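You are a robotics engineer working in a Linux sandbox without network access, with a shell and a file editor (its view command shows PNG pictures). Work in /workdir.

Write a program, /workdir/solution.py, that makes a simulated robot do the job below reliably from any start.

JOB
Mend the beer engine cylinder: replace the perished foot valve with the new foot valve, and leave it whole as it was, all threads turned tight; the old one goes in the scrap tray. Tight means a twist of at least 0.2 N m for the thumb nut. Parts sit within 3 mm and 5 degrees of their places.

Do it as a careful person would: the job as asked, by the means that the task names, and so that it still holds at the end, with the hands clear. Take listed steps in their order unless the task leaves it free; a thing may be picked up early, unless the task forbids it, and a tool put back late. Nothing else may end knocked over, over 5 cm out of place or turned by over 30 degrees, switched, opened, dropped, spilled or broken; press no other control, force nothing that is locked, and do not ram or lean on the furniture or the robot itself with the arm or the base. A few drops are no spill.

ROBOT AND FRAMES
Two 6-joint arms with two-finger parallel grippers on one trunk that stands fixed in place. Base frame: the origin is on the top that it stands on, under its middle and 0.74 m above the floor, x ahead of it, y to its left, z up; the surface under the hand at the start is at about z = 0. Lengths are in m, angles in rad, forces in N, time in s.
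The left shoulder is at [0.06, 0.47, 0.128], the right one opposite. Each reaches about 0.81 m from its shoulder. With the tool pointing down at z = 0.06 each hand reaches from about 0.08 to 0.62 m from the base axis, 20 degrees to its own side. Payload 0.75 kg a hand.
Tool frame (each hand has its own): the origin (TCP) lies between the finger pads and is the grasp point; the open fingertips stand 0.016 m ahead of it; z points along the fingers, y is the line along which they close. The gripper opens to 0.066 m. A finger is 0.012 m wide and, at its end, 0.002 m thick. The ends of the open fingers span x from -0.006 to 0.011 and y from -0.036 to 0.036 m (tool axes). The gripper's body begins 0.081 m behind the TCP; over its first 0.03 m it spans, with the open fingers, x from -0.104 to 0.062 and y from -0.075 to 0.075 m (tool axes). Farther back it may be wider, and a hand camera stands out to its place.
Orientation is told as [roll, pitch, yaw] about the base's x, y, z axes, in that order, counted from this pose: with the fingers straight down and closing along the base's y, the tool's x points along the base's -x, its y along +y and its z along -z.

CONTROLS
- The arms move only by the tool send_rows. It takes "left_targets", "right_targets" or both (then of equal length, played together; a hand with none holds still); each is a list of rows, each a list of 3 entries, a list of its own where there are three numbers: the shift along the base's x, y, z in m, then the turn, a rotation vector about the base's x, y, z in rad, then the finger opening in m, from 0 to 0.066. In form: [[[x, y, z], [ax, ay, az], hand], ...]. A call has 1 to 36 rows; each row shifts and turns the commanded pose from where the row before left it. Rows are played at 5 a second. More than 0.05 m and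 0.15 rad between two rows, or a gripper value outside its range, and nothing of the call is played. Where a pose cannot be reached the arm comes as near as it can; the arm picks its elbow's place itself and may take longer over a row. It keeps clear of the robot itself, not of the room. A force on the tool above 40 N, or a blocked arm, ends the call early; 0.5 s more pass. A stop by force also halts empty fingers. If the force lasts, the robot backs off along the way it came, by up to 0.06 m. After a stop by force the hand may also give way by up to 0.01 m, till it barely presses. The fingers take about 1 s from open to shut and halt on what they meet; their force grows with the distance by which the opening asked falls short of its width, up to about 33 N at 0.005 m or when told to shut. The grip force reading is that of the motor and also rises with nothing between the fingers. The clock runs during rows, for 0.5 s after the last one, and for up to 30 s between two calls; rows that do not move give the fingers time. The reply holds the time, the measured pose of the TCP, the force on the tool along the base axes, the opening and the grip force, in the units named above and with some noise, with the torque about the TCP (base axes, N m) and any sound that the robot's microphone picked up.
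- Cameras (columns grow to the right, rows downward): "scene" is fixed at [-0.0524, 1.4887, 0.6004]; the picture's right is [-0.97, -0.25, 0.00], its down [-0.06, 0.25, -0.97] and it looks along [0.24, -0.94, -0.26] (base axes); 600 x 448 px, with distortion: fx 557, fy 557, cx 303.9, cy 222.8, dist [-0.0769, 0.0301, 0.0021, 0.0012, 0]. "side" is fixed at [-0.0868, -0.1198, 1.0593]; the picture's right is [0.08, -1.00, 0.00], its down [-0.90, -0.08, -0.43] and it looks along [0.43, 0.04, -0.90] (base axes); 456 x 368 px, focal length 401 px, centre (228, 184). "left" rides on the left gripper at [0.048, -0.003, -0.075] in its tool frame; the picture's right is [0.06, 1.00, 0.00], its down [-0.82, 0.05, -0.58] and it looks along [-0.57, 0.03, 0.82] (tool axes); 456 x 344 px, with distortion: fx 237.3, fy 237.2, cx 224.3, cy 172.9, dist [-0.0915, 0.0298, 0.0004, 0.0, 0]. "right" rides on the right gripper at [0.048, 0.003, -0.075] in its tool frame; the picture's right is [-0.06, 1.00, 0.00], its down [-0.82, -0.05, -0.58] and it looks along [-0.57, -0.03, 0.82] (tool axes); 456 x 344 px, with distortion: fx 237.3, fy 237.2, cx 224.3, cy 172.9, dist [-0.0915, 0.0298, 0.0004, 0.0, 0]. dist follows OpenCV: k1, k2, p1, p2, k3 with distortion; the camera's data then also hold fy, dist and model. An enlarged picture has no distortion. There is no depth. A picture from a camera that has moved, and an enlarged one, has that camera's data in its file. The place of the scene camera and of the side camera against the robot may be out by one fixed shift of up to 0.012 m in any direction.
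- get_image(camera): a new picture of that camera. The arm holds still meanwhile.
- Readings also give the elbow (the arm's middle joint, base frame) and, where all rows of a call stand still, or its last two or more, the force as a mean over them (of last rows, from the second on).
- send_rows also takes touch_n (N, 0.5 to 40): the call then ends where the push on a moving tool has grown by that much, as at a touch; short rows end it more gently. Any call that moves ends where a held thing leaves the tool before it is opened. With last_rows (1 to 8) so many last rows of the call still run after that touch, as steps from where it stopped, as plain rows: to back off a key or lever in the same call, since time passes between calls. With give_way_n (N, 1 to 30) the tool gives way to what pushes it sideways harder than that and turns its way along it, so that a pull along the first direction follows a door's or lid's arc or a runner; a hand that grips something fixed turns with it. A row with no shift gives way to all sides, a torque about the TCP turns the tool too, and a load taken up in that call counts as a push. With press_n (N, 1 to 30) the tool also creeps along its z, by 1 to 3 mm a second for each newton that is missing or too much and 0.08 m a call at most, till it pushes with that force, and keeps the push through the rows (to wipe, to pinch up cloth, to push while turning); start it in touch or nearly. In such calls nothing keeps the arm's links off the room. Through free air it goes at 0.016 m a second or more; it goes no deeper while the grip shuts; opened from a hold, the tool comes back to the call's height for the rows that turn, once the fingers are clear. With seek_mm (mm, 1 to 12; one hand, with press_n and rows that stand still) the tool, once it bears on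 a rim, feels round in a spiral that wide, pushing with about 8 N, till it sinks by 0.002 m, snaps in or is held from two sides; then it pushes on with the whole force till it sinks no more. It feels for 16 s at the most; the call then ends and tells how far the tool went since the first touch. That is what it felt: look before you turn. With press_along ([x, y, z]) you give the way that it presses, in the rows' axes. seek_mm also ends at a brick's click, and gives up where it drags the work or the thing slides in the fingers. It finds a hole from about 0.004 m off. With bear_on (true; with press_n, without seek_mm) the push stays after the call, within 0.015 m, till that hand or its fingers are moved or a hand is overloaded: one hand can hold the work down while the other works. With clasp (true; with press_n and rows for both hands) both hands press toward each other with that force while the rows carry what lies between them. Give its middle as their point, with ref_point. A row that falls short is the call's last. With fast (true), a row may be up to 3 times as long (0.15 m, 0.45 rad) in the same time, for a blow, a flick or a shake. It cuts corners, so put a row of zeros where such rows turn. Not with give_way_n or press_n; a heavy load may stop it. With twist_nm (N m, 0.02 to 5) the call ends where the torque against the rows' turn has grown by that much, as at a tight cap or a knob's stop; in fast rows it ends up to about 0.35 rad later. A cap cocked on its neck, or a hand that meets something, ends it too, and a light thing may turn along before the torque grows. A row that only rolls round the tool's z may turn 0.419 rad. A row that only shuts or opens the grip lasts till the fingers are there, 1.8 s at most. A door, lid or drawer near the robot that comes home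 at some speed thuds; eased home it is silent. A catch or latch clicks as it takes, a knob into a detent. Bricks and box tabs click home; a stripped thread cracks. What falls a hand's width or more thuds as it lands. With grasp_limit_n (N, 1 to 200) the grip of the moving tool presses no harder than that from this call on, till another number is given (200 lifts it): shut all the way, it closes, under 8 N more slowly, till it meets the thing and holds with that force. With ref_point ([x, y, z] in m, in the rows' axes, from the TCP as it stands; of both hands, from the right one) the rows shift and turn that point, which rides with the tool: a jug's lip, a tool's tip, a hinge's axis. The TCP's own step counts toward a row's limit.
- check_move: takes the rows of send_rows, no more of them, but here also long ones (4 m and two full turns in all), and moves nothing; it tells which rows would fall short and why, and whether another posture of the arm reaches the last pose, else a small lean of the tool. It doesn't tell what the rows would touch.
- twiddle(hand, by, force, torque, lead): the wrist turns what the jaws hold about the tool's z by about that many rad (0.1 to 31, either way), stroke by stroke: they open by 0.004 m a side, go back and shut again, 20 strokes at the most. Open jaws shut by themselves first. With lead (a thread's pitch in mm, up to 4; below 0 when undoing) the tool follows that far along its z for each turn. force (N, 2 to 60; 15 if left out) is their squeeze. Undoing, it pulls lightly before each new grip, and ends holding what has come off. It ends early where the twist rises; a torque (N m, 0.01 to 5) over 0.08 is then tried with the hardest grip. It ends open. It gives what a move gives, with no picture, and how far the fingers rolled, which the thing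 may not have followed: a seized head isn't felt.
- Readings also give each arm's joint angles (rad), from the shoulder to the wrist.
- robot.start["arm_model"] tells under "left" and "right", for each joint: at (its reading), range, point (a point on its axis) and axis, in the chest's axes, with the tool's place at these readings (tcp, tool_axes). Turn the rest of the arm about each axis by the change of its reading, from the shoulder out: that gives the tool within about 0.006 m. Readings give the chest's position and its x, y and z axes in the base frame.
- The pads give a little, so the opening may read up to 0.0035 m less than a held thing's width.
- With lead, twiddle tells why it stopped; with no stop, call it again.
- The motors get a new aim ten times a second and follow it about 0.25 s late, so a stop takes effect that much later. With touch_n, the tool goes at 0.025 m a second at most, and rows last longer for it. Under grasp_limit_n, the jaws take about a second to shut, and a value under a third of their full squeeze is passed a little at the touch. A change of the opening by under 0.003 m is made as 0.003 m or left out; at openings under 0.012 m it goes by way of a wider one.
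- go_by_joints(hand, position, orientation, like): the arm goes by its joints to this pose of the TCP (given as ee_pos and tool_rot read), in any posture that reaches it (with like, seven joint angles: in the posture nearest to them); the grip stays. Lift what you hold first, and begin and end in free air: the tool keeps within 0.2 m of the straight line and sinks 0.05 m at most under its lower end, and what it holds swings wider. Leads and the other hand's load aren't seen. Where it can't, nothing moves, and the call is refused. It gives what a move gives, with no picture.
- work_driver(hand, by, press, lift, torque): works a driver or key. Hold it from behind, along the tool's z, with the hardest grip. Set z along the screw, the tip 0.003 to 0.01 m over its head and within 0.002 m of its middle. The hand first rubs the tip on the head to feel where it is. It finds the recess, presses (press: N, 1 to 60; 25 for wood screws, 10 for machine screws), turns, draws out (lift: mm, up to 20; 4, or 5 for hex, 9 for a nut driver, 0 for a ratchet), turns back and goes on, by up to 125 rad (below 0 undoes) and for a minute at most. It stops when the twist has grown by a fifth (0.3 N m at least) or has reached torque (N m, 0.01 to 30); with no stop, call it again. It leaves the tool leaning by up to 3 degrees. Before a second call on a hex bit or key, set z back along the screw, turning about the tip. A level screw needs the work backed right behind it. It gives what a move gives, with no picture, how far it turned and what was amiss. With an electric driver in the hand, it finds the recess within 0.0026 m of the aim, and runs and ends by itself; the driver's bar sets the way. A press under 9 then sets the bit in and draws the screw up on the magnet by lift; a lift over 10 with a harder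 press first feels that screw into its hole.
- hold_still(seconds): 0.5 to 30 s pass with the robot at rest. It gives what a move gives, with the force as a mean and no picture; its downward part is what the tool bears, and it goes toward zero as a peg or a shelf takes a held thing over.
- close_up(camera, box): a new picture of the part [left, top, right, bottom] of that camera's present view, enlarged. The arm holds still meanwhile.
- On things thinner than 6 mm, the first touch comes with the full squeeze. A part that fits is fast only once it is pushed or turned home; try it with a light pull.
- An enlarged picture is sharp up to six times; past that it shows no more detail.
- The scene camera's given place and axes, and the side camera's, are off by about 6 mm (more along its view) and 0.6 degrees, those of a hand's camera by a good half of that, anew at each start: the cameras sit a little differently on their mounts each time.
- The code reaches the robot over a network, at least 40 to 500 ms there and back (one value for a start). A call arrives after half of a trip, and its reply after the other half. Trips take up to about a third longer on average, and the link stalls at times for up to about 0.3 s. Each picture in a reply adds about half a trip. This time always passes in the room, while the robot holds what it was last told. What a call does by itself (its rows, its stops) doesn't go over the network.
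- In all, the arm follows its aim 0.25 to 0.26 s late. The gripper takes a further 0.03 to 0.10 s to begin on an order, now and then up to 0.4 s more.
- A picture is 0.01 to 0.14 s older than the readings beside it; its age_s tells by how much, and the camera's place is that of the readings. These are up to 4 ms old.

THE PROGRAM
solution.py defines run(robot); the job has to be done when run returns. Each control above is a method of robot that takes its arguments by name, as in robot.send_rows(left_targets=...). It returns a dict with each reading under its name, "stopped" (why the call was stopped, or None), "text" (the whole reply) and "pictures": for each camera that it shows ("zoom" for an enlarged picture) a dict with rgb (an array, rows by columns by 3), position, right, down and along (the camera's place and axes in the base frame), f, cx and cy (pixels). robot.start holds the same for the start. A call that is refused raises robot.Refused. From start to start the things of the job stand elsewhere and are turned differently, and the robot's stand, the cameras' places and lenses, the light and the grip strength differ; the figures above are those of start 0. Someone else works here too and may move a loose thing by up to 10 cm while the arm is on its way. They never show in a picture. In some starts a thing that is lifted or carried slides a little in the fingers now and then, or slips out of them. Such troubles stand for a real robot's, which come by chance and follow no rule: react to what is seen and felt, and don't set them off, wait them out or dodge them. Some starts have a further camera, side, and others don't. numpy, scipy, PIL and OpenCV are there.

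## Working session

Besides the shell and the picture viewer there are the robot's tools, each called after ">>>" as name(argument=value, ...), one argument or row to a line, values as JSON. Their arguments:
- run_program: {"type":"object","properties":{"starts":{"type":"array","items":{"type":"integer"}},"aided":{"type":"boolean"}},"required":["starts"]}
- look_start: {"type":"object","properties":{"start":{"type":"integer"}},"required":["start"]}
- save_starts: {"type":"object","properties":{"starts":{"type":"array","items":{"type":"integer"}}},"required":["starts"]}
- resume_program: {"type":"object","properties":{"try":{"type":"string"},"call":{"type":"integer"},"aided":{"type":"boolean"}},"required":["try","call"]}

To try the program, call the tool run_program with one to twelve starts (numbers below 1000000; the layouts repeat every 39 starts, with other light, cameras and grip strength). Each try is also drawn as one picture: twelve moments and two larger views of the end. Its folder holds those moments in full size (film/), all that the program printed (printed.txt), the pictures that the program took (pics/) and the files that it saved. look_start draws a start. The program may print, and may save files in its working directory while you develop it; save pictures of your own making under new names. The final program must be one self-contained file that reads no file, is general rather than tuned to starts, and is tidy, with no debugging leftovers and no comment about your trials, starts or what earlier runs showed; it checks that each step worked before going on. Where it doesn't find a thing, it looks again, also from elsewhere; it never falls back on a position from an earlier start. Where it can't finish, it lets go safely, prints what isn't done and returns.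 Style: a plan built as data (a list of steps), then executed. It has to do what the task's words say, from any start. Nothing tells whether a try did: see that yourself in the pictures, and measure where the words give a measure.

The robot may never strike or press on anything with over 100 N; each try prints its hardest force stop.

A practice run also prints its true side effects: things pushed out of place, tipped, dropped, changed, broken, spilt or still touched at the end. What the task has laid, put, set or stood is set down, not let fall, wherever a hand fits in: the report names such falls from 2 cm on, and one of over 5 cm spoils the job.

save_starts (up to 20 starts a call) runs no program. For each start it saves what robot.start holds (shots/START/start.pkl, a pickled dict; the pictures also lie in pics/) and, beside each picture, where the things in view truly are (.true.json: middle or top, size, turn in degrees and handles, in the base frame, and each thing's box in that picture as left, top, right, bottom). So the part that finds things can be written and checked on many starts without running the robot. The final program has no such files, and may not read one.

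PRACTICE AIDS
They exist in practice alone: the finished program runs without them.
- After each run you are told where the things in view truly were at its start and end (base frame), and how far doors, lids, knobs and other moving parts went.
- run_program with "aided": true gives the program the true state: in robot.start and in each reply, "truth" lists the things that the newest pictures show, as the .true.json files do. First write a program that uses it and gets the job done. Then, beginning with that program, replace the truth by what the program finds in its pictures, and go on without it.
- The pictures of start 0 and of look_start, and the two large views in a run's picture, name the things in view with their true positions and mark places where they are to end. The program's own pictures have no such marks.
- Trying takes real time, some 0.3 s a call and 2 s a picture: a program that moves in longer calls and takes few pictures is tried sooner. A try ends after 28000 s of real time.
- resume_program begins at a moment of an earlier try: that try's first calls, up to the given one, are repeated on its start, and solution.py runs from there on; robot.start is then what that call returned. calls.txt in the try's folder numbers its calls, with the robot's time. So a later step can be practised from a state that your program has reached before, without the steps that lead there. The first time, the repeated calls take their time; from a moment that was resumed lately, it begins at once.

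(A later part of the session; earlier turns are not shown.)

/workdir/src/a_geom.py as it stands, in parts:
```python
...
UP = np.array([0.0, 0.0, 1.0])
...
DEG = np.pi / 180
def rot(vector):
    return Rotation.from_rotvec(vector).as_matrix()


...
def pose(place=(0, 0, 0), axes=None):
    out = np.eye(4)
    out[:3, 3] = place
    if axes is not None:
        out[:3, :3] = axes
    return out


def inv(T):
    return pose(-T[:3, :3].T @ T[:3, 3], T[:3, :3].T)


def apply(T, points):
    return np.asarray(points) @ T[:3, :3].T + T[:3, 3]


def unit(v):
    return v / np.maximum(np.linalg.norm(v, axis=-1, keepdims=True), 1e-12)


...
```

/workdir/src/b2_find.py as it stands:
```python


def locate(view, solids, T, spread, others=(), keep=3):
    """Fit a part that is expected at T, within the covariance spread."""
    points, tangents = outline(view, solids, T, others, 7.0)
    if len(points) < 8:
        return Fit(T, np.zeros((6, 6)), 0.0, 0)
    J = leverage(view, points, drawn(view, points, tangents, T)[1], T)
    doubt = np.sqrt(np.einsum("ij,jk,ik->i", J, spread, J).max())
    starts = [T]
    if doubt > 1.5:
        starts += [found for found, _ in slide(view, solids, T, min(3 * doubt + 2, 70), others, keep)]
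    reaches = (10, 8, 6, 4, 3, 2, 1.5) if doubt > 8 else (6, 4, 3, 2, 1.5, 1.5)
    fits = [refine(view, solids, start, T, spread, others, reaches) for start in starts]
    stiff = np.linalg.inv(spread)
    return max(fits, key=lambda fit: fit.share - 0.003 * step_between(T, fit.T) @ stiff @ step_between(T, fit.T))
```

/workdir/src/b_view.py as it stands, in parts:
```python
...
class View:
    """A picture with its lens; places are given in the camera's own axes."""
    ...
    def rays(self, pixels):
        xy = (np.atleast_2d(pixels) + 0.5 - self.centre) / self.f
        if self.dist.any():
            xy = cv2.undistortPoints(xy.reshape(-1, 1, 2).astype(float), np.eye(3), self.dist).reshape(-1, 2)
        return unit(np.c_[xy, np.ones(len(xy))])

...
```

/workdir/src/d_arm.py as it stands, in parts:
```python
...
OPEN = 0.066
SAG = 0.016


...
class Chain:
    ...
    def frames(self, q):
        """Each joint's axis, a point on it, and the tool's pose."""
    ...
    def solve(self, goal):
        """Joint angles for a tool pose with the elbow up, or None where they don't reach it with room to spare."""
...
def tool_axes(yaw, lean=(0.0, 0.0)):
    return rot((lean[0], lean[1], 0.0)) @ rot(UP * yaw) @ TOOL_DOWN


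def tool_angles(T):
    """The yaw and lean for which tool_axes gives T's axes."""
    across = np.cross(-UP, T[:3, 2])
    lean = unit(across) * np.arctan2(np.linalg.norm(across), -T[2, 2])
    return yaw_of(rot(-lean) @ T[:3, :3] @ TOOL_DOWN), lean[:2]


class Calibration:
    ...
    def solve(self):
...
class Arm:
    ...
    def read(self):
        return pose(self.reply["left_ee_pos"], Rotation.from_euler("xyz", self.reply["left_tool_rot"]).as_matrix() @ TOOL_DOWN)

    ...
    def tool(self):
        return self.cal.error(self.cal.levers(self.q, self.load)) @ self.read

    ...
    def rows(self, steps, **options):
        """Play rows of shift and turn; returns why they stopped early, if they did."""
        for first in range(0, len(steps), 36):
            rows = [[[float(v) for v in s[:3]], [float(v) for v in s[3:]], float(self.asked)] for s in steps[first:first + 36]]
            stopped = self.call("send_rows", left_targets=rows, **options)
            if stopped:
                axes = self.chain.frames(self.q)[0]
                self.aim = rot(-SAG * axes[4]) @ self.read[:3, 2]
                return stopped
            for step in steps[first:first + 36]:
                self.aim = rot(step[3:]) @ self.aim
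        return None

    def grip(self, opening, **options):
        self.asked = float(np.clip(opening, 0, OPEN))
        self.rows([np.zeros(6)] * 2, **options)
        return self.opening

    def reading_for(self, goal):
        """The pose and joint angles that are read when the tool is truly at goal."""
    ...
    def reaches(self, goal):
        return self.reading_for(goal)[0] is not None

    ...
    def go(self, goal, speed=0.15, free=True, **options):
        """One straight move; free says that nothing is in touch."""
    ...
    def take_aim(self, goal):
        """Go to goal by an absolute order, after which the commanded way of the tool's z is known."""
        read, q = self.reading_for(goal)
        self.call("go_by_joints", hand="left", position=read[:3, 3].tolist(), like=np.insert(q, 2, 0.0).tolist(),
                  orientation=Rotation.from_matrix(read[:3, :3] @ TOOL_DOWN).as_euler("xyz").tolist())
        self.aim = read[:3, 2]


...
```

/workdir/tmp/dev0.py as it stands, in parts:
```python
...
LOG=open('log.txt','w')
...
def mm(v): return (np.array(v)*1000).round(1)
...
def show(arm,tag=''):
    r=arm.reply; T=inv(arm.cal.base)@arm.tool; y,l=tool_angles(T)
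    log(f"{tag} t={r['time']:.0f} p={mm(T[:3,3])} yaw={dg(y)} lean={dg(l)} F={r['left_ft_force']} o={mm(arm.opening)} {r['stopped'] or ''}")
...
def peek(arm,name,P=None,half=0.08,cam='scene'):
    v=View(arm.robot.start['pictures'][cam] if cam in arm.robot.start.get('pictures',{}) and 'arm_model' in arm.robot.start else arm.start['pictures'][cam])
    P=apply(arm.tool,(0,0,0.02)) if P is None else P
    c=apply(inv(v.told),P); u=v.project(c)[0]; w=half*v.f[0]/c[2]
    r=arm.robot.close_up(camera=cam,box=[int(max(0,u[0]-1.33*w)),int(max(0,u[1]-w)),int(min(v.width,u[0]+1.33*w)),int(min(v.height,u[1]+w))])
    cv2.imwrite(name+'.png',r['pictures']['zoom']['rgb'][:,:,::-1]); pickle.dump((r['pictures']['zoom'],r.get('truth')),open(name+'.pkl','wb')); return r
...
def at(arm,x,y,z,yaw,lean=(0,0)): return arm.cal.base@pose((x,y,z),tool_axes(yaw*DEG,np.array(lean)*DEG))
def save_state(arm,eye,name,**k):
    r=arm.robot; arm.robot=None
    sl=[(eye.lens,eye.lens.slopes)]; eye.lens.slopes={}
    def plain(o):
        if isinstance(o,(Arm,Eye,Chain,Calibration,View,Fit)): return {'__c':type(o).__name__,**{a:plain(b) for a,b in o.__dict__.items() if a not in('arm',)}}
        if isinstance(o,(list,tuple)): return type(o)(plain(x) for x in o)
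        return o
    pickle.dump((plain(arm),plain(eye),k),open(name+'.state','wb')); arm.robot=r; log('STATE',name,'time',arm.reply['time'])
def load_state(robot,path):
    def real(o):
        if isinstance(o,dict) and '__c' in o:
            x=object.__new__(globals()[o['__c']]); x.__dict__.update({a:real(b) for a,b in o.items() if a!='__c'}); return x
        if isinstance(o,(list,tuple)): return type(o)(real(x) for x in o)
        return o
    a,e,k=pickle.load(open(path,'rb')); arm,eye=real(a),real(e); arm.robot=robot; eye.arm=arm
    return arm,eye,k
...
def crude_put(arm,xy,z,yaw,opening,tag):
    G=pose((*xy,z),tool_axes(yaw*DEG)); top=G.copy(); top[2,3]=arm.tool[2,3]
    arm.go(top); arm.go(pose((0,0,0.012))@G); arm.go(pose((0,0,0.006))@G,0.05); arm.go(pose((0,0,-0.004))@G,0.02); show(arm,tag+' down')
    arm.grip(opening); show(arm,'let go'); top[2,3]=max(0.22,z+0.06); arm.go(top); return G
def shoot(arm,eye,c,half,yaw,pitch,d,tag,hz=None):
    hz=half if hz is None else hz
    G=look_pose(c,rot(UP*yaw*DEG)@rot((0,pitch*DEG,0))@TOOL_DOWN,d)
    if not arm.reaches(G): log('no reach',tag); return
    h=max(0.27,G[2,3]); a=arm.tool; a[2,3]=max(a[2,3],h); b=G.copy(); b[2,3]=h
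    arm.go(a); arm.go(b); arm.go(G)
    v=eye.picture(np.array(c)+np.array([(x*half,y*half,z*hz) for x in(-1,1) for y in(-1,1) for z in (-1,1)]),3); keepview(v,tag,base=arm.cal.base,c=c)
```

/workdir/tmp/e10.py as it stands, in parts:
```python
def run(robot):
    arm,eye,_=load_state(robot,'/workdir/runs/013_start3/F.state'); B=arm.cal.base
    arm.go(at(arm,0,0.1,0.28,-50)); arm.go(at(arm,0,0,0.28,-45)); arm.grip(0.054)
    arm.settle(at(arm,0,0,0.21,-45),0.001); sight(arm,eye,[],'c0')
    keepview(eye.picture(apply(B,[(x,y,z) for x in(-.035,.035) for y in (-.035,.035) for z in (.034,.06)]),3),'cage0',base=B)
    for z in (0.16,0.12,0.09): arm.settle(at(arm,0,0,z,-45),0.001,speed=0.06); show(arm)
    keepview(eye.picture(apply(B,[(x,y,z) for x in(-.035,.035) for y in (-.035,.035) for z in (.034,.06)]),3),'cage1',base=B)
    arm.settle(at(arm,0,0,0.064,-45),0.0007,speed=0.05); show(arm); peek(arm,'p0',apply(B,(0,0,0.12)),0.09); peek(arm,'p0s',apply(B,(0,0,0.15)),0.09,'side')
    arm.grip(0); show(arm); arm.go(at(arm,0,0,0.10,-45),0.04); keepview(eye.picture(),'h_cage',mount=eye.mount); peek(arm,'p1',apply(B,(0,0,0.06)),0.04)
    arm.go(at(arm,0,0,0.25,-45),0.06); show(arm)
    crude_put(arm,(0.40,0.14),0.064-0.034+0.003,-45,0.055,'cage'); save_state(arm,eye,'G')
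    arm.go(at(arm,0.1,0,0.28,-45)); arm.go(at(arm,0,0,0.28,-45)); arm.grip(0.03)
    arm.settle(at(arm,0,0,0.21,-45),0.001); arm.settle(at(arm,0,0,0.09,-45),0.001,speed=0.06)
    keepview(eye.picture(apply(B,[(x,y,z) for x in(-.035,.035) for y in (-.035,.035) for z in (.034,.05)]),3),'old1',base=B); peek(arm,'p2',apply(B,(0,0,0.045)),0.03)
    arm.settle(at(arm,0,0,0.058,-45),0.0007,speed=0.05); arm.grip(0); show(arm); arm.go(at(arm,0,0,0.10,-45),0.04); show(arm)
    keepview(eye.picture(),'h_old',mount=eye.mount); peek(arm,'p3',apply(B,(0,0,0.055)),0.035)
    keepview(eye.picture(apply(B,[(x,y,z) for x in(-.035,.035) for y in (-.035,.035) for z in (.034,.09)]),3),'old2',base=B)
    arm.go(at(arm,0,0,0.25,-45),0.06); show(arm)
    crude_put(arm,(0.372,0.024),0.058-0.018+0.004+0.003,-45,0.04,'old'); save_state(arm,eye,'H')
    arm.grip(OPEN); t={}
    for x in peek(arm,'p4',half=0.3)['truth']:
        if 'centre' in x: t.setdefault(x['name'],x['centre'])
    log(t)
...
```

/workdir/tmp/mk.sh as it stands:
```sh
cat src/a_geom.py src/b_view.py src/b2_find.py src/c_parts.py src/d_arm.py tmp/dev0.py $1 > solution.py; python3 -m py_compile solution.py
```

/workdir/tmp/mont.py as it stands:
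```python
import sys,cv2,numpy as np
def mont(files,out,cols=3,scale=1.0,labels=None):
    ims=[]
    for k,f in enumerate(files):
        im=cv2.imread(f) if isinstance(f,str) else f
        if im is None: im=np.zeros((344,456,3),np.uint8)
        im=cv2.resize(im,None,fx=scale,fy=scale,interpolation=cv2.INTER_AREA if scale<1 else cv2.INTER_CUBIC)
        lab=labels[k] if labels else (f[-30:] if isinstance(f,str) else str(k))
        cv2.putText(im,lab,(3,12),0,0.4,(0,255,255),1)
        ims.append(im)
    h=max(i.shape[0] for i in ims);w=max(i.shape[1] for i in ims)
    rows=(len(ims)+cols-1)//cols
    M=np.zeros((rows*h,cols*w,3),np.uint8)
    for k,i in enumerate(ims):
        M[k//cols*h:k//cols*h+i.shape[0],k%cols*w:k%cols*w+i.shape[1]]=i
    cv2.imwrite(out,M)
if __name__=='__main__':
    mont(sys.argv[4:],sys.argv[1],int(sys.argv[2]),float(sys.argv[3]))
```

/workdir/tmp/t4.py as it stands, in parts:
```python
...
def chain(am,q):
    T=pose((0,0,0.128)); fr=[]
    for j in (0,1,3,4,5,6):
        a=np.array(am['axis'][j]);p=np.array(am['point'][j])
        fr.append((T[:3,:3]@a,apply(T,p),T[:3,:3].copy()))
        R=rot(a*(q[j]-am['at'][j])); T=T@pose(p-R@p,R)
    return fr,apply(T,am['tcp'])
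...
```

View /workdir/tmp/m.png

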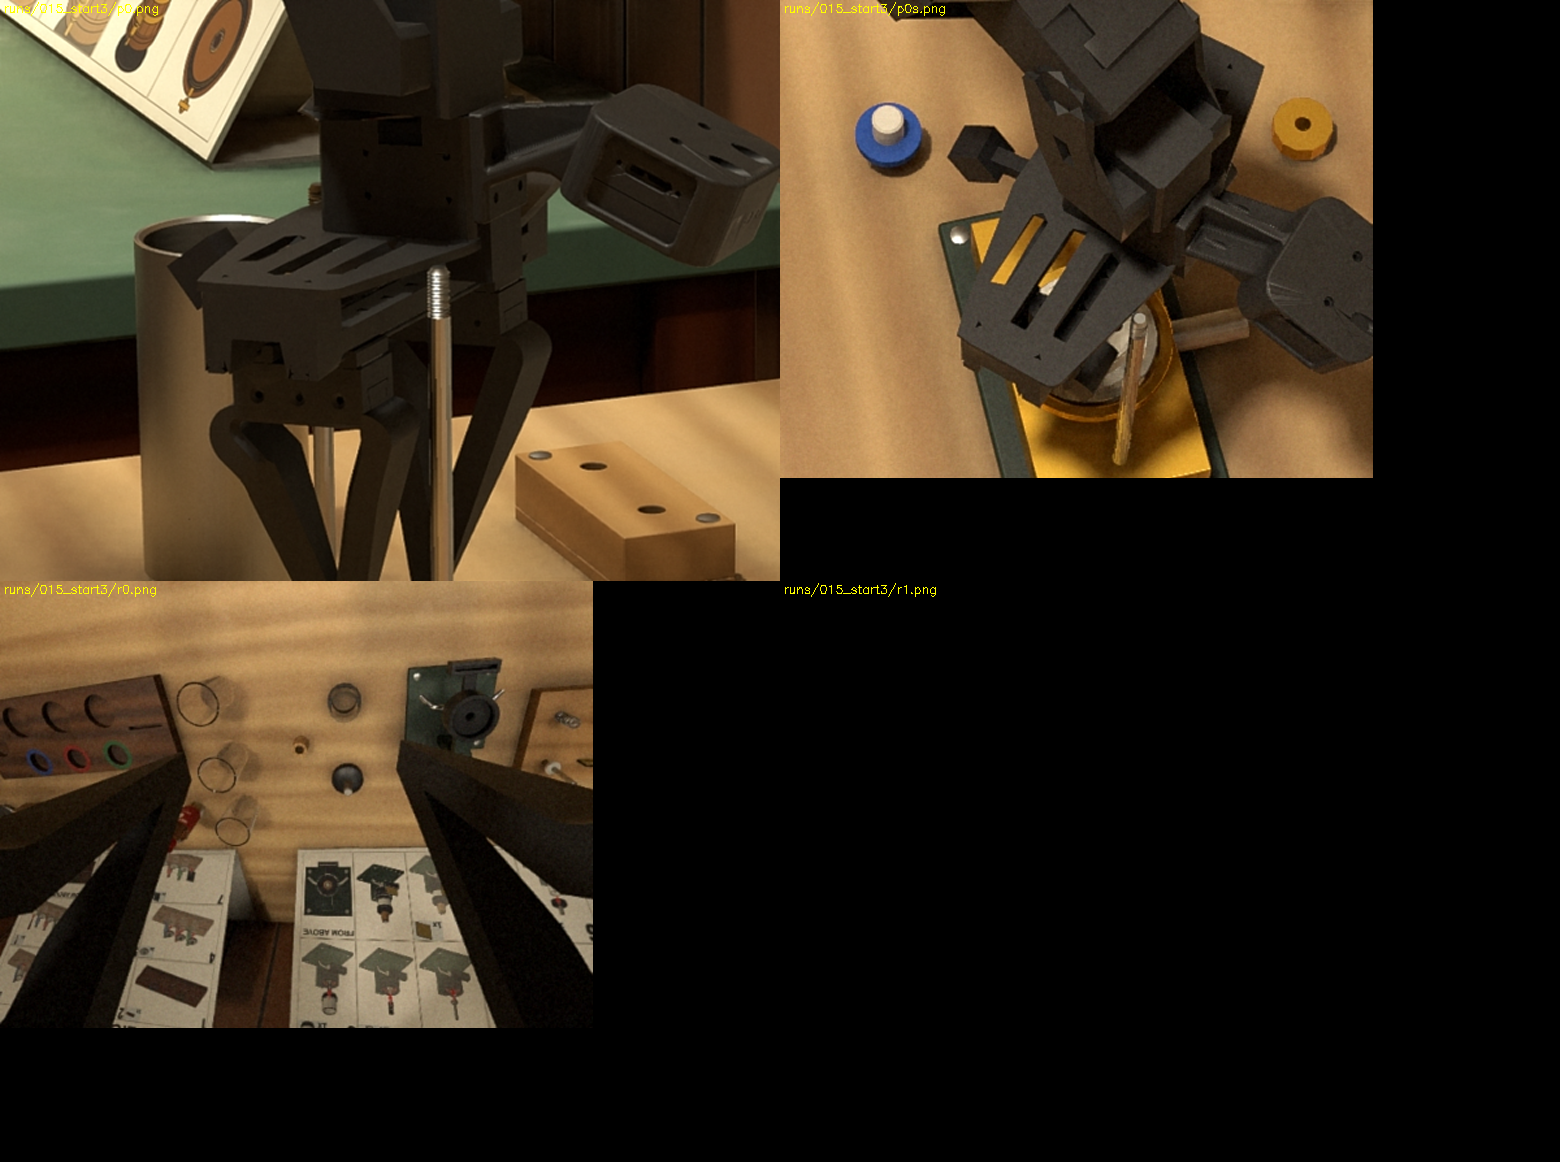

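```bash
cd /workdir && cat > tmp/lib.sh <<'EOF'
cat src/a_geom.py src/b_view.py src/b2_find.py src/c_parts.py src/d_arm.py > tmp/_lib.py; sed "s#^LOG=open.*#LOG=None#" tmp/dev0.py >> tmp/_lib.py; cat $1 >> tmp/_lib.py; python3 tmp/_lib.py
EOF
cat > tmp/t8.py <<'EOF'
d='runs/015_start3/'
arm,eye,_=load_state(None,'runs/013_start3/F.state'); B=arm.cal.base
T=np.array([[-0.7663,0.6421,0.0216,0.2965],[0.6412,0.7664,-0.0376,0.1732],[-0.0407,-0.015,-0.9991,0.0818],[0,0,0,1]])
v=[View(pickle.load(open(d+n+'.pkl','rb'))[0]) for n in('p0','p0s')]
top=apply(B,(0,-0.05,0.177))
def px(k,u): return (np.array(u,float)-(780*k,0))/1.3
Ts=[]
for k,u in enumerate([(439,266),(1140,316)]):
    want=unit(apply(inv(v[k].told),top)); got=v[k].rays(px(k,u))[0]; Ts.append(v[k].told@pose(axes=rot(np.cross(got,want))))
def tri(a,b):
    A=np.zeros((3,3)); y=np.zeros(3)
    for k,u in enumerate((a,b)):
        r=Ts[k][:3,:3]@v[k].rays(px(k,u))[0]; M=np.eye(3)-np.outer(r,r); A+=M; y+=M@Ts[k][:3,3]
    p=np.linalg.solve(A,y); r=Ts[0][:3,:3]@v[0].rays(px(0,a))[0]
    return mm(apply(inv(T),p)),mm(np.linalg.norm(np.cross(p-Ts[0][:3,3],r)))
for n,a,b in [('A',(199,283),(961,334)),('B',(340,290),(1045,388)),('C',(478,240),(1175,270)),('D',(322,207),(1022,180)),('cam',(190,262),(975,150)),('d405',(700,125),(1358,257))]: print(n,tri(a,b))
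print('rods',mm(apply(inv(T)@B,[(0,-.05,.177),(0,.05,.177)])))
def onplane(u,z):
    o=apply(inv(T),Ts[1][:3,3]); r=T[:3,:3].T@Ts[1][:3,:3]@v[1].rays(px(1,u))[0]; return mm(o+r*(z-o[2])/r[2])
for u in [(1263,68),(1225,50),(1225,175),(1140,225),(1200,190),(1180,215),(1195,265),(1240,300),(1275,212),(1330,200),(1315,372),(955,130),(950,165),(990,185),(1005,135)]: print(u,onplane(u,-0.1))
EOF
sh tmp/lib.sh tmp/t8.py; python3 tmp/mont.py tmp/m.png 4 1 runs/004_start0/{g-76,g14,g104,h104,i104}.png
```

```text
A (array([ 15.1, -75.5, -95.1]), np.float64(0.2))
B (array([-23.5, -76.3, -95.9]), np.float64(2.5))
C (array([-36.2, -14.6, -95.8]), np.float64(0.0))
D (array([  20.4,  -12. , -101.1]), np.float64(7.7))
cam (array([ 55.1,  -6.8, -82.3]), np.float64(1.5))
d405 (array([ -92.3,   10.3, -125. ]), np.float64(0.9))
rods [[-34.5 -35.4 -93.4]
 [ 36.3  35.  -97.3]]
(1263, 68) [ -22.5   69.9 -100. ]
(1225, 50) [  -7.    69.1 -100. ]
(1225, 175) [ -33.    25.2 -100. ]
(1140, 225) [ -17.5   -7.8 -100. ]
(1200, 190) [ -28.5   15.3 -100. ]
(1180, 215) [ -27.5    3.1 -100. ]
(1195, 265) [ -42.1  -11.  -100. ]
(1240, 300) [ -62.5  -14.2 -100. ]
(1275, 212) [ -55.6   21.9 -100. ]
(1330, 200) [ -69.7   36.3 -100. ]
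(1315, 372) [ -98.4  -24.1 -100. ]
(955, 130) [  59.   -10.5 -100. ]
(950, 165) [  52.9  -23.4 -100. ]
(990, 185) [  36.3  -22.6 -100. ]
(1005, 135) [  42.6   -2.7 -100. ]
```

View /workdir/tmp/m.png

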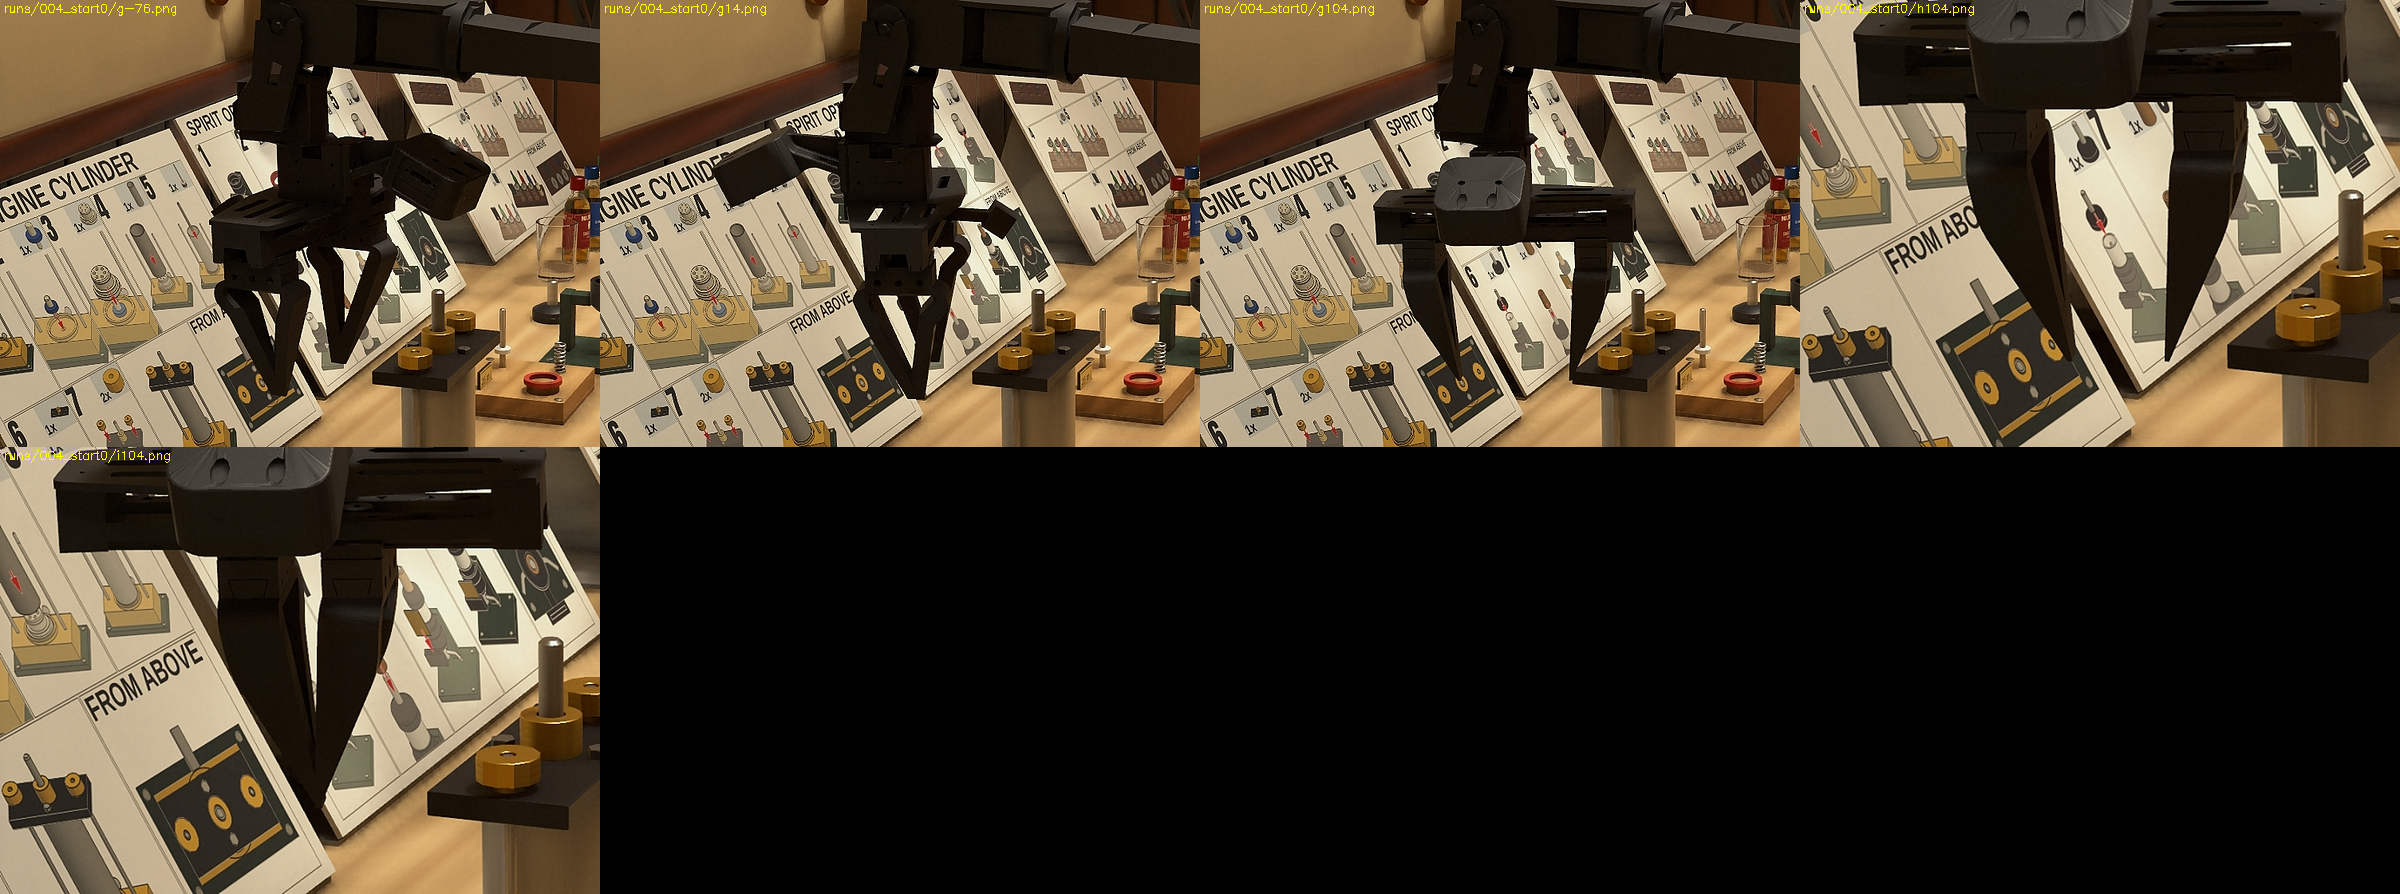

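```bash
cd /workdir && python3 - <<'EOF'
s=open('src/d_arm.py').read()
s=s.replace("""                axes = self.chain.frames(self.q)[0]
                self.aim = rot(-SAG * axes[4]) @ self.read[:3, 2]
""","""                if "now the measured" in stopped:
                    self.aim = self.read[:3, 2]
""").replace("SAG = 0.016\n","")
open('src/d_arm.py','w').write(s)
s=open('tmp/e10.py').read()
s=s.replace("def run(robot):","def lg(arm,z): return at(arm,0,0,z-0.016,-49)@pose(axes=rot((0,-4.5*DEG,0)))@pose((-0.002,0,-0.016))\ndef run(robot):")
s=s.replace("at(arm,0,0,0.21,-45)","lg(arm,0.21)").replace("at(arm,0,0,z,-45)","lg(arm,z)").replace("at(arm,0,0,0.064,-45),0.0007,speed=0.05","lg(arm,0.066),0.0007,speed=0.02").replace("at(arm,0,0,0.10,-45)","lg(arm,0.10)").replace("at(arm,0,0,0.25,-45)","lg(arm,0.25)").replace("at(arm,0,0,0.09,-45)","lg(arm,0.09)").replace("at(arm,0,0,0.058,-45),0.0007,speed=0.05","lg(arm,0.058),0.0007,speed=0.02")
s=s.replace("(0.16,0.12,0.09)","(0.11,)").replace("0.064-0.034+0.003","0.066-0.034+0.003")
open('tmp/e10.py','w').write(s)
s=open('tmp/dev0.py').read()
s=s.replace("G=pose((*xy,z),tool_axes(yaw*DEG)); top","G=pose((*xy,z),rot(UP*(yaw*DEG-tool_angles(arm.tool)[0]))@arm.tool[:3,:3]); top")
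open('tmp/dev0.py','w').write(s)
EOF
sh tmp/mk.sh tmp/e10.py
```

```text
(no output)
```

>>> resume_program(
  try="runs/013_start3",
  call=332,
  aided=true,
)

```text
start 3: the program crashed; ended at 493 s after 46 calls; force stops 0; side effects: old valve is still touched; picture: runs/016_start3/film.png
truly, at the start (base frame, m): foot valve middle [0.226, 0.297, 0.017], turned 22.0 degrees; steel barrel middle [0.295, 0.186, 0.097], turned -84.0 degrees; piston middle [0.295, 0.186, 0.136], turned -84.0 degrees; top cover middle [0.295, 0.186, 0.165], turned -84.0 degrees; thumb nut middle [0.29, 0.236, 0.172], turned -84.0 degrees; thumb nut middle [0.3, 0.136, 0.172], turned -84.0 degrees; scrap tray top [0.375, 0.03, 0.004], turned -129.0 degrees; tasting glass middle [0.342, -0.619, 0.035], turned 96.0 degrees; tasting glass middle [0.43, -0.609, 0.035], turned 96.0 degrees; tasting glass middle [0.517, -0.6, 0.035], turned 96.0 degrees; coil spring middle [0.355, -0.21, 0.037], turned 96.0 degrees; valve spindle middle [0.413, -0.204, 0.043], turned 96.0 degrees; red miniature middle [0.525, -0.684, 0.053], turned -84.0 degrees; leaflet middle [0.591, 0.177, 0.133], turned -87.0 degrees; sealing ring middle [0.349, -0.152, 0.033], turned 96.0 degrees
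truly, at the end (base frame, m): foot valve middle [0.226, 0.297, 0.017], turned 22.0 degrees; valve cage middle [0.403, 0.153, 0.013], turned -85.0 degrees; steel barrel middle [0.297, 0.429, 0.058], turned -44.0 degrees; piston middle [0.132, 0.206, 0.076], turned -89.0 degrees; top cover middle [0.195, 0.038, 0.016], turned -89.0 degrees; thumb nut middle [0.401, 0.282, 0.007], turned -81.0 degrees; thumb nut middle [0.443, 0.231, 0.007], turned -155.0 degrees; perished foot valve middle [0.298, 0.181, 0.227], turned -83.0 degrees; scrap tray top [0.375, 0.03, 0.004], turned -129.0 degrees; scrap tray middle [0.375, 0.03, 0.013], turned -129.0 degrees; leaflet middle [0.591, 0.177, 0.133], turned -87.0 degrees; tasting glass middle [0.342, -0.619, 0.035], turned 96.0 degrees; tasting glass middle [0.43, -0.609, 0.035], turned 96.0 degrees; tasting glass middle [0.517, -0.6, 0.035], turned 96.0 degrees; coil spring middle [0.355, -0.21, 0.037], turned 96.0 degrees; sealing ring middle [0.349, -0.152, 0.033], turned 96.0 degrees
Traceback (most recent call last):
  File "solution.py", line 820, in run
    crude_put(arm,(0.372,0.024),0.058-0.018+0.004+0.003,-45,0.04,'old'); save_state(arm,eye,'H')
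    ~~~~~~~~~^^^^^^^^^^^^^^^^^^^^^^^^^^^^^^^^^^^^^^^^^^^^^^^^^^^^^^^^^^
  File "solution.py", line 792, in crude_put
    arm.go(top); arm.go(pose((0,0,0.012))@G); arm.go(pose((0,0,0.006))@G,0.05); arm.go(pose((0,0,-0.004))@G,0.02); show(arm,tag+' down')
    ~~~~~~^^^^^
  File "solution.py", line 595, in go
    raise Trouble("the arm does not reach there")
<run_path>.Trouble: the arm does not reach there
```

```bash
cd /workdir; d=runs/016_start3; cut -c1-170 $d/log.txt; python3 tmp/mont.py tmp/m.png 4 1 $d/p0.png $d/p0s.png $d/p1.png $d/p2.png $d/p3.png $d/{h_cage,old1,h_old,old2,hole0,rods0,rodtop}.png
```

```text
c0 sight share 0.76 398 tool surprise [-0.1  0.  -0.1] [-0.   0.1 -0.1]
 t=449 p=[  0.2  -0.7 111.1] yaw=-49.2 lean=[-3.6 -3.2] F=[0.7, 0.2, 1.7] o=53.7 
 t=452 p=[ 0.8 -0.1 66. ] yaw=-49.0 lean=[-3.1 -3. ] F=[0.2, -0.1, 1.9] o=53.7 
 t=454 p=[ 0.4  0.2 65.1] yaw=-49.0 lean=[-3.3 -2.9] F=[0.7, 0.6, 4.2] o=37.4 
 t=459 p=[  3.3  -5.2 251.5] yaw=-49.0 lean=[-3.6 -3.1] F=[-0.7, 1.1, -1.0] o=37.4 
cage down t=464 p=[104.6 -45.4  31.1] yaw=-49.8 lean=[-3.4 -3.2] F=[-0.7, -0.5, 3.3] o=37.4 
let go t=466 p=[104.3 -45.7  30.2] yaw=-49.7 lean=[-3.5 -3.1] F=[0.2, 0.1, 1.4] o=54.6 
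STATE G time 467.7
 t=488 p=[-1.1 -0.3 58.4] yaw=-48.7 lean=[-3.5 -2.6] F=[1.2, -1.8, -0.3] o=9.5 
 t=489 p=[ 1.5 -2.5 99.9] yaw=-48.8 lean=[-3.4 -2.8] F=[0.2, 0.2, -2.2] o=9.5 
 t=493 p=[  2.1  -5.5 250. ] yaw=-49.1 lean=[-3.7 -3.3] F=[0.1, 0.9, -1.1] o=9.5 [ WARN:0@0.046] global loadsave.cpp:275 findDecoder imread_('runs/016_start3/hole0.png'): can't open/read file: check file path/integrity
[ WARN:0@0.046] global loadsave.cpp:275 findDecoder imread_('runs/016_start3/rods0.png'): can't open/read file: check file path/integrity
[ WARN:0@0.046] global loadsave.cpp:275 findDecoder imread_('runs/016_start3/rodtop.png'): can't open/read file: check file path/integrity
```

View /workdir/tmp/m.png

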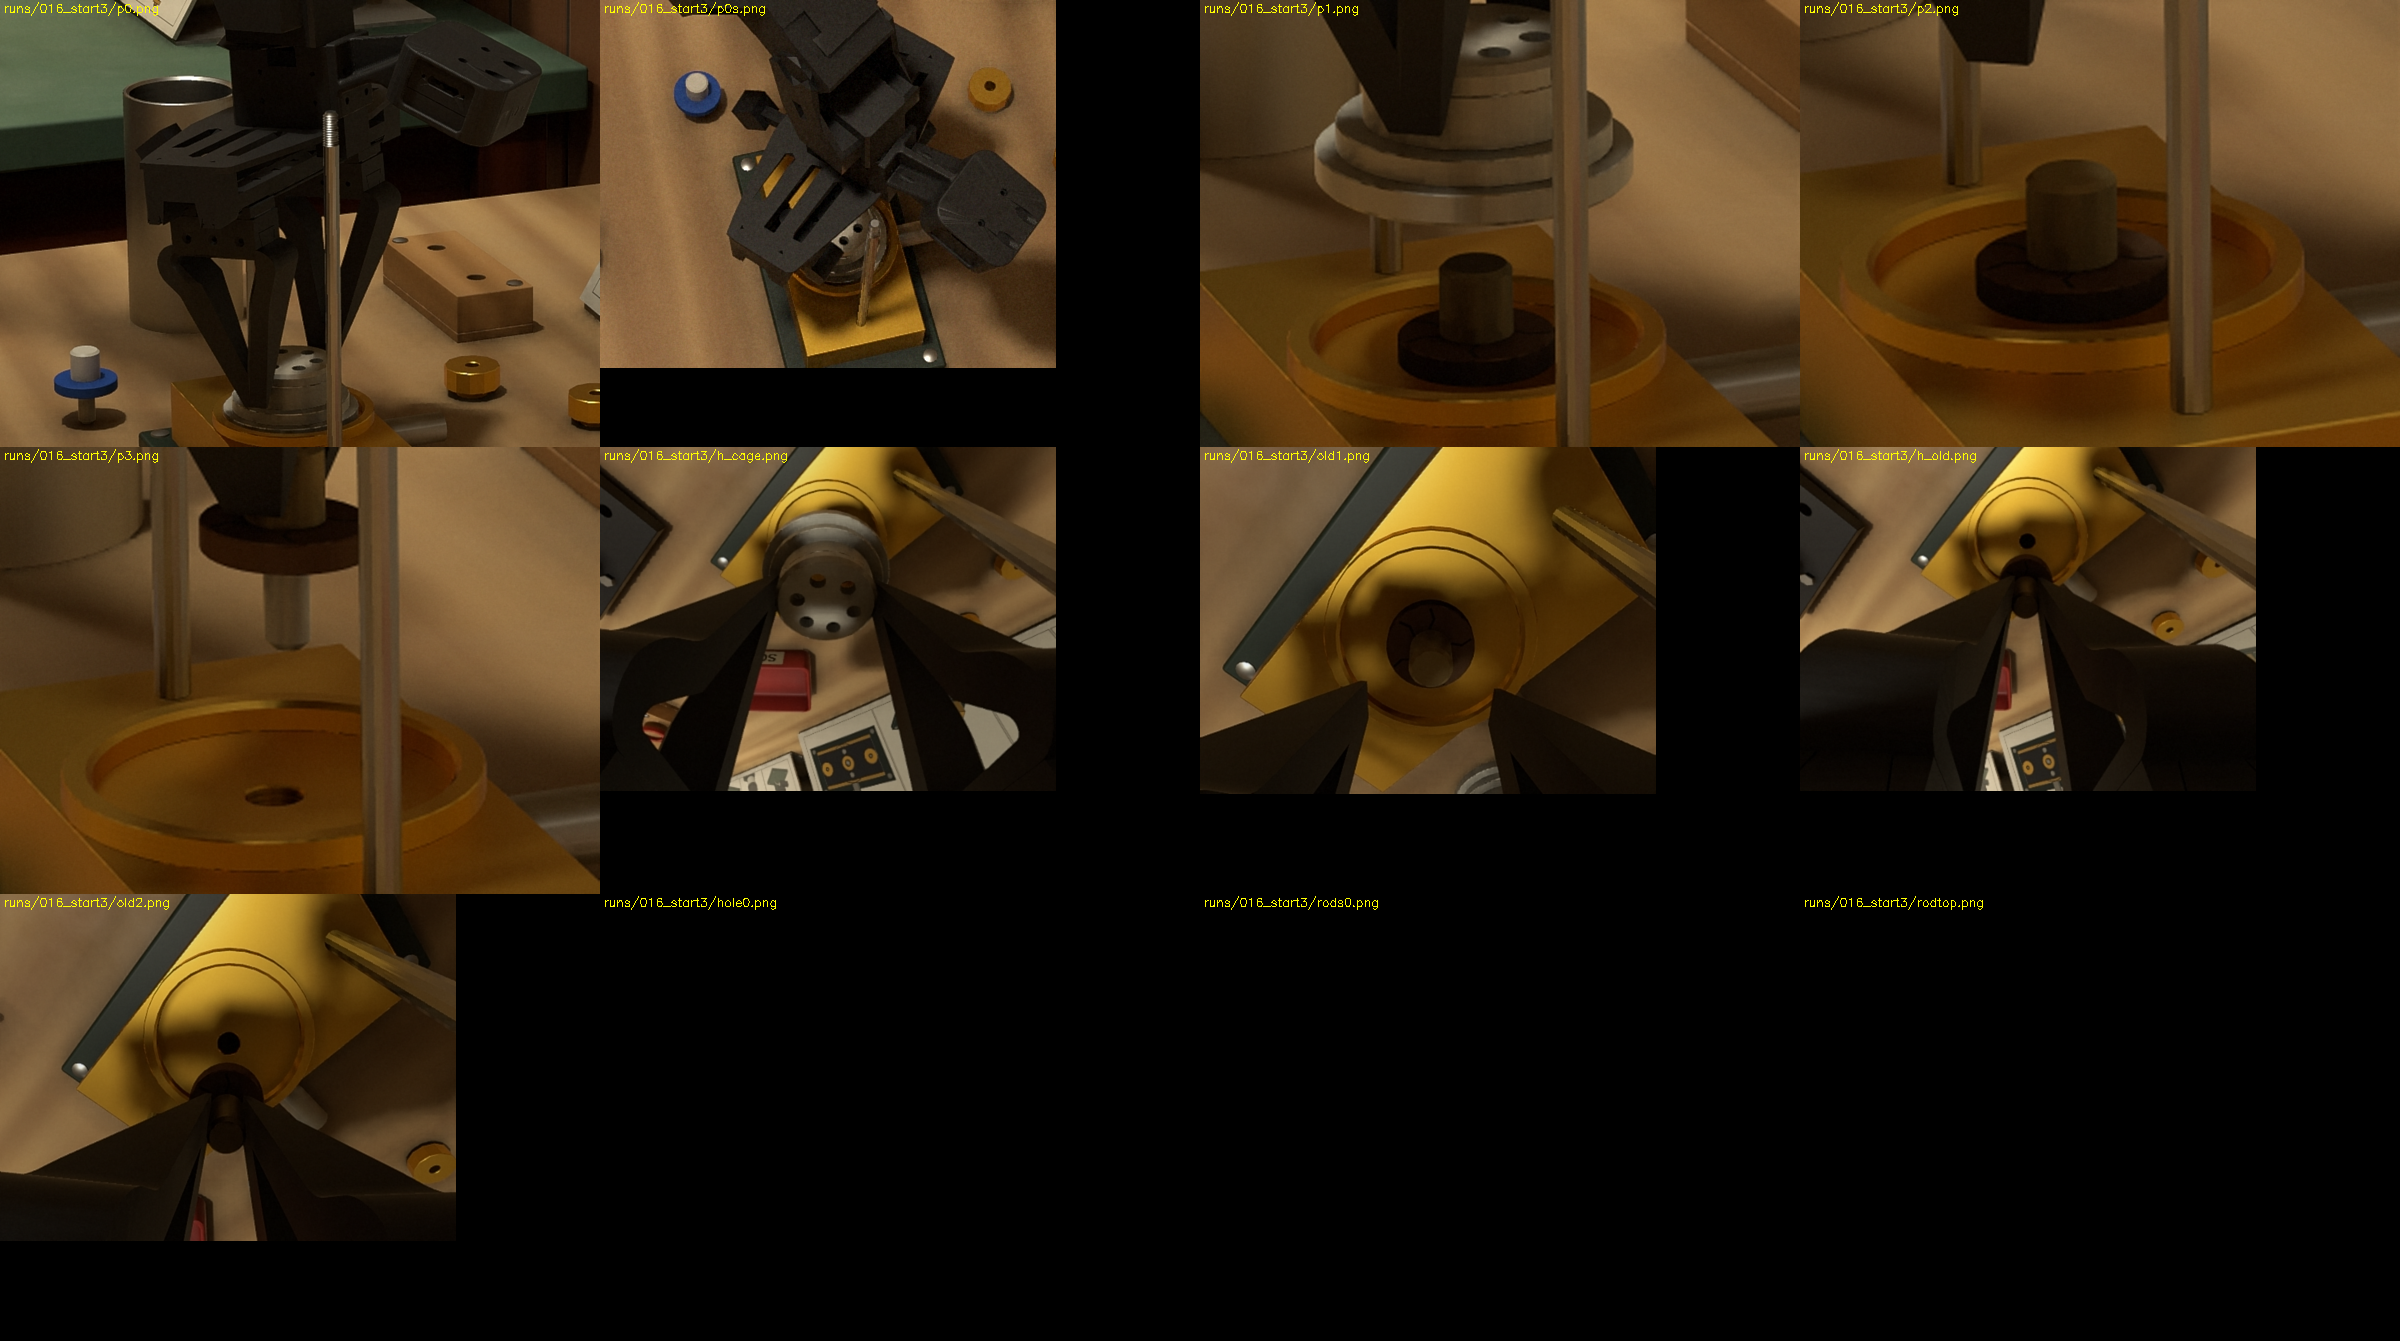

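```bash
cd /workdir && tail -1 runs/016_start3/calls.txt && cat > tmp/e12.py <<'EOF'
def run(robot):
    arm,eye,_=load_state(robot,'/workdir/runs/016_start3/G.state'); B=arm.cal.base; arm.reply=robot.start; arm.asked=0.0
    data=[]; cmd=[None]; rows0=arm.rows
    def rows(steps,**k):
        q0=arm.q; st=rows0(steps,**k)
        if cmd[0] is not None:
            for s in steps: cmd[0]=pose(cmd[0][:3,3]+s[:3],rot(s[3:])@cmd[0][:3,:3])
            data.append((q0,arm.q,cmd[0],arm.read,np.array(steps),st))
        return st
    arm.rows=rows
    G=pose((0.3,0.2,0.25),arm.tool[:3,:3]); cmd[0]=arm.reading_for(G)[0]; arm.take_aim(G); data.append((arm.q,arm.q,cmd[0],arm.read,np.zeros((1,6)),None))
    arm.rows([np.zeros(6)]*2)
    arm.go(pose((0.36,0.05,0.19),arm.tool[:3,:3])); arm.go(pose((0.372,0.024,0.07),arm.tool[:3,:3])); arm.go(pose((0.372,0.024,0.045),arm.tool[:3,:3]),0.03); show(arm); arm.grip(0.03); arm.go(pose((0.36,0.05,0.19),arm.tool[:3,:3])); arm.go(pose((0.3,0.12,0.26),tool_axes(-0.8)))
    arm.grip(OPEN)
    shoot(arm,eye,apply(B,(0,0,0.034)),0.04,-45,0,0.30,'hole0',0.01)
    shoot(arm,eye,apply(B,(0,0,0.09)),0.06,-20,-15,0.30,'rods0',0.09)
    shoot(arm,eye,apply(B,(0,0.05,0.172)),0.01,-45,-15,0.17,'rodtop')
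    shoot(arm,eye,(0.226,0.297,0.017),0.018,-20,-15,0.22,'new0')
    shoot(arm,eye,(0.401,0.282,0.007),0.015,45,-10,0.22,'nut0')
    shoot(arm,eye,(0.403,0.153,0.013),0.03,-30,-10,0.28,'cage2',0.015)
    shoot(arm,eye,(0.297,0.429,0.058),0.03,-10,-10,0.25,'barrel0',0.06)
    shoot(arm,eye,(0.132,0.206,0.076),0.027,-60,-10,0.28,'piston0',0.076)
    shoot(arm,eye,(0.195,0.038,0.016),0.06,-90,0,0.26,'cover0',0.016)
    for n,c,h in [('new',(0.226,0.297,0.017),0.03),('nut',(0.401,0.282,0.007),0.03),('cage',(0.403,0.153,0.013),0.03),('piston',(0.132,0.206,0.076),0.09),('cover',(0.195,0.038,0.016),0.05)]: peek(arm,'p_'+n,np.array(c),h)
    rng=np.random.default_rng(0)
    for k in range(45):
        a=rng.uniform(-1.3,0.1); r=rng.uniform(0.15,0.45); G=pose((0.06+r*np.cos(a),0.47+r*np.sin(a),rng.uniform(0.24,0.3)),tool_axes(rng.uniform(-2,0.5),rng.normal(size=2)*0.05))
        if arm.reaches(G): arm.go(G,0.24)
    arm.go(pose((0.3,0.3,0.27),tool_axes(-0.8))); del arm.rows
    pickle.dump(data,open('cmd.pkl','wb')); save_state(arm,eye,'I')
EOF
sh tmp/mk.sh tmp/e12.py
```

```text
378 492.8 s send_rows
```

>>> resume_program(
  try="runs/016_start3",
  call=378,
)

```text
start 3: the program crashed; ended at 587 s after 67 calls; force stops 0; side effects: none; picture: runs/017_start3/film.png
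truly, at the start (base frame, m): foot valve middle [0.226, 0.297, 0.017], turned 22.0 degrees; steel barrel middle [0.295, 0.186, 0.097], turned -84.0 degrees; piston middle [0.295, 0.186, 0.136], turned -84.0 degrees; top cover middle [0.295, 0.186, 0.165], turned -84.0 degrees; thumb nut middle [0.29, 0.236, 0.172], turned -84.0 degrees; thumb nut middle [0.3, 0.136, 0.172], turned -84.0 degrees; scrap tray top [0.375, 0.03, 0.004], turned -129.0 degrees; tasting glass middle [0.342, -0.619, 0.035], turned 96.0 degrees; tasting glass middle [0.43, -0.609, 0.035], turned 96.0 degrees; tasting glass middle [0.517, -0.6, 0.035], turned 96.0 degrees; coil spring middle [0.355, -0.21, 0.037], turned 96.0 degrees; valve spindle middle [0.413, -0.204, 0.043], turned 96.0 degrees; red miniature middle [0.525, -0.684, 0.053], turned -84.0 degrees; leaflet middle [0.591, 0.177, 0.133], turned -87.0 degrees; sealing ring middle [0.349, -0.152, 0.033], turned 96.0 degrees
truly, at the end (base frame, m): foot valve middle [0.226, 0.297, 0.017], turned 22.0 degrees; valve cage middle [0.403, 0.153, 0.013], turned -85.0 degrees; steel barrel middle [0.297, 0.429, 0.058], turned -44.0 degrees; piston middle [0.132, 0.206, 0.076], turned -89.0 degrees; top cover middle [0.195, 0.038, 0.016], turned -89.0 degrees; thumb nut middle [0.401, 0.282, 0.007], turned -81.0 degrees; thumb nut middle [0.443, 0.231, 0.007], turned -155.0 degrees; perished foot valve middle [0.374, 0.037, 0.021], turned -83.0 degrees; scrap tray top [0.376, 0.028, 0.004], turned -129.0 degrees; tasting glass middle [0.342, -0.619, 0.035], turned 96.0 degrees; tasting glass middle [0.43, -0.609, 0.035], turned 96.0 degrees; leaflet middle [0.591, 0.177, 0.133], turned -87.0 degrees; tasting glass middle [0.517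, -0.6, 0.035], turned 96.0 degrees; coil spring middle [0.355, -0.21, 0.037], turned 96.0 degrees; valve spindle middle [0.413, -0.204, 0.043], turned 96.0 degrees; red miniature middle [0.525, -0.684, 0.053], turned -84.0 degrees
Traceback (most recent call last):
  File "solution.py", line 828, in run
    if arm.reaches(G): arm.go(G,0.24)
                       ~~~~~~^^^^^^^^
  File "solution.py", line 609, in go
    stopped = self.rows(steps, **options)
  File "solution.py", line 805, in rows
    q0=arm.q; st=rows0(steps,**k)
                 ~~~~~^^^^^^^^^^^
  File "solution.py", line 544, in rows
    stopped = self.call("send_rows", left_targets=rows, **options)
  File "solution.py", line 537, in call
    self.reply = getattr(self.robot, control)(**arguments)
                 ~~~~~~~~~~~~~~~~~~~~~~~~~~~~^^^^^^^^^^^^^
Refused: row 1 steps farther than a row can; nothing moved
```

```bash
cd /workdir; d=runs/017_start3; cut -c1-170 $d/log.txt; tail -1 $d/calls.txt; python3 tmp/mont.py tmp/m.png 5 0.9 $d/{hole0,rods0,rodtop,new0,nut0,cage2,barrel0,piston0,cover0}.png $d/p_*.png
```

```text
 t=500 p=[  62.4 -157.    44.3] yaw=-48.9 lean=[-2.  -2.3] F=[-0.8, 0.1, 8.4] o=9.2 
444 587.2 s send_rows
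```

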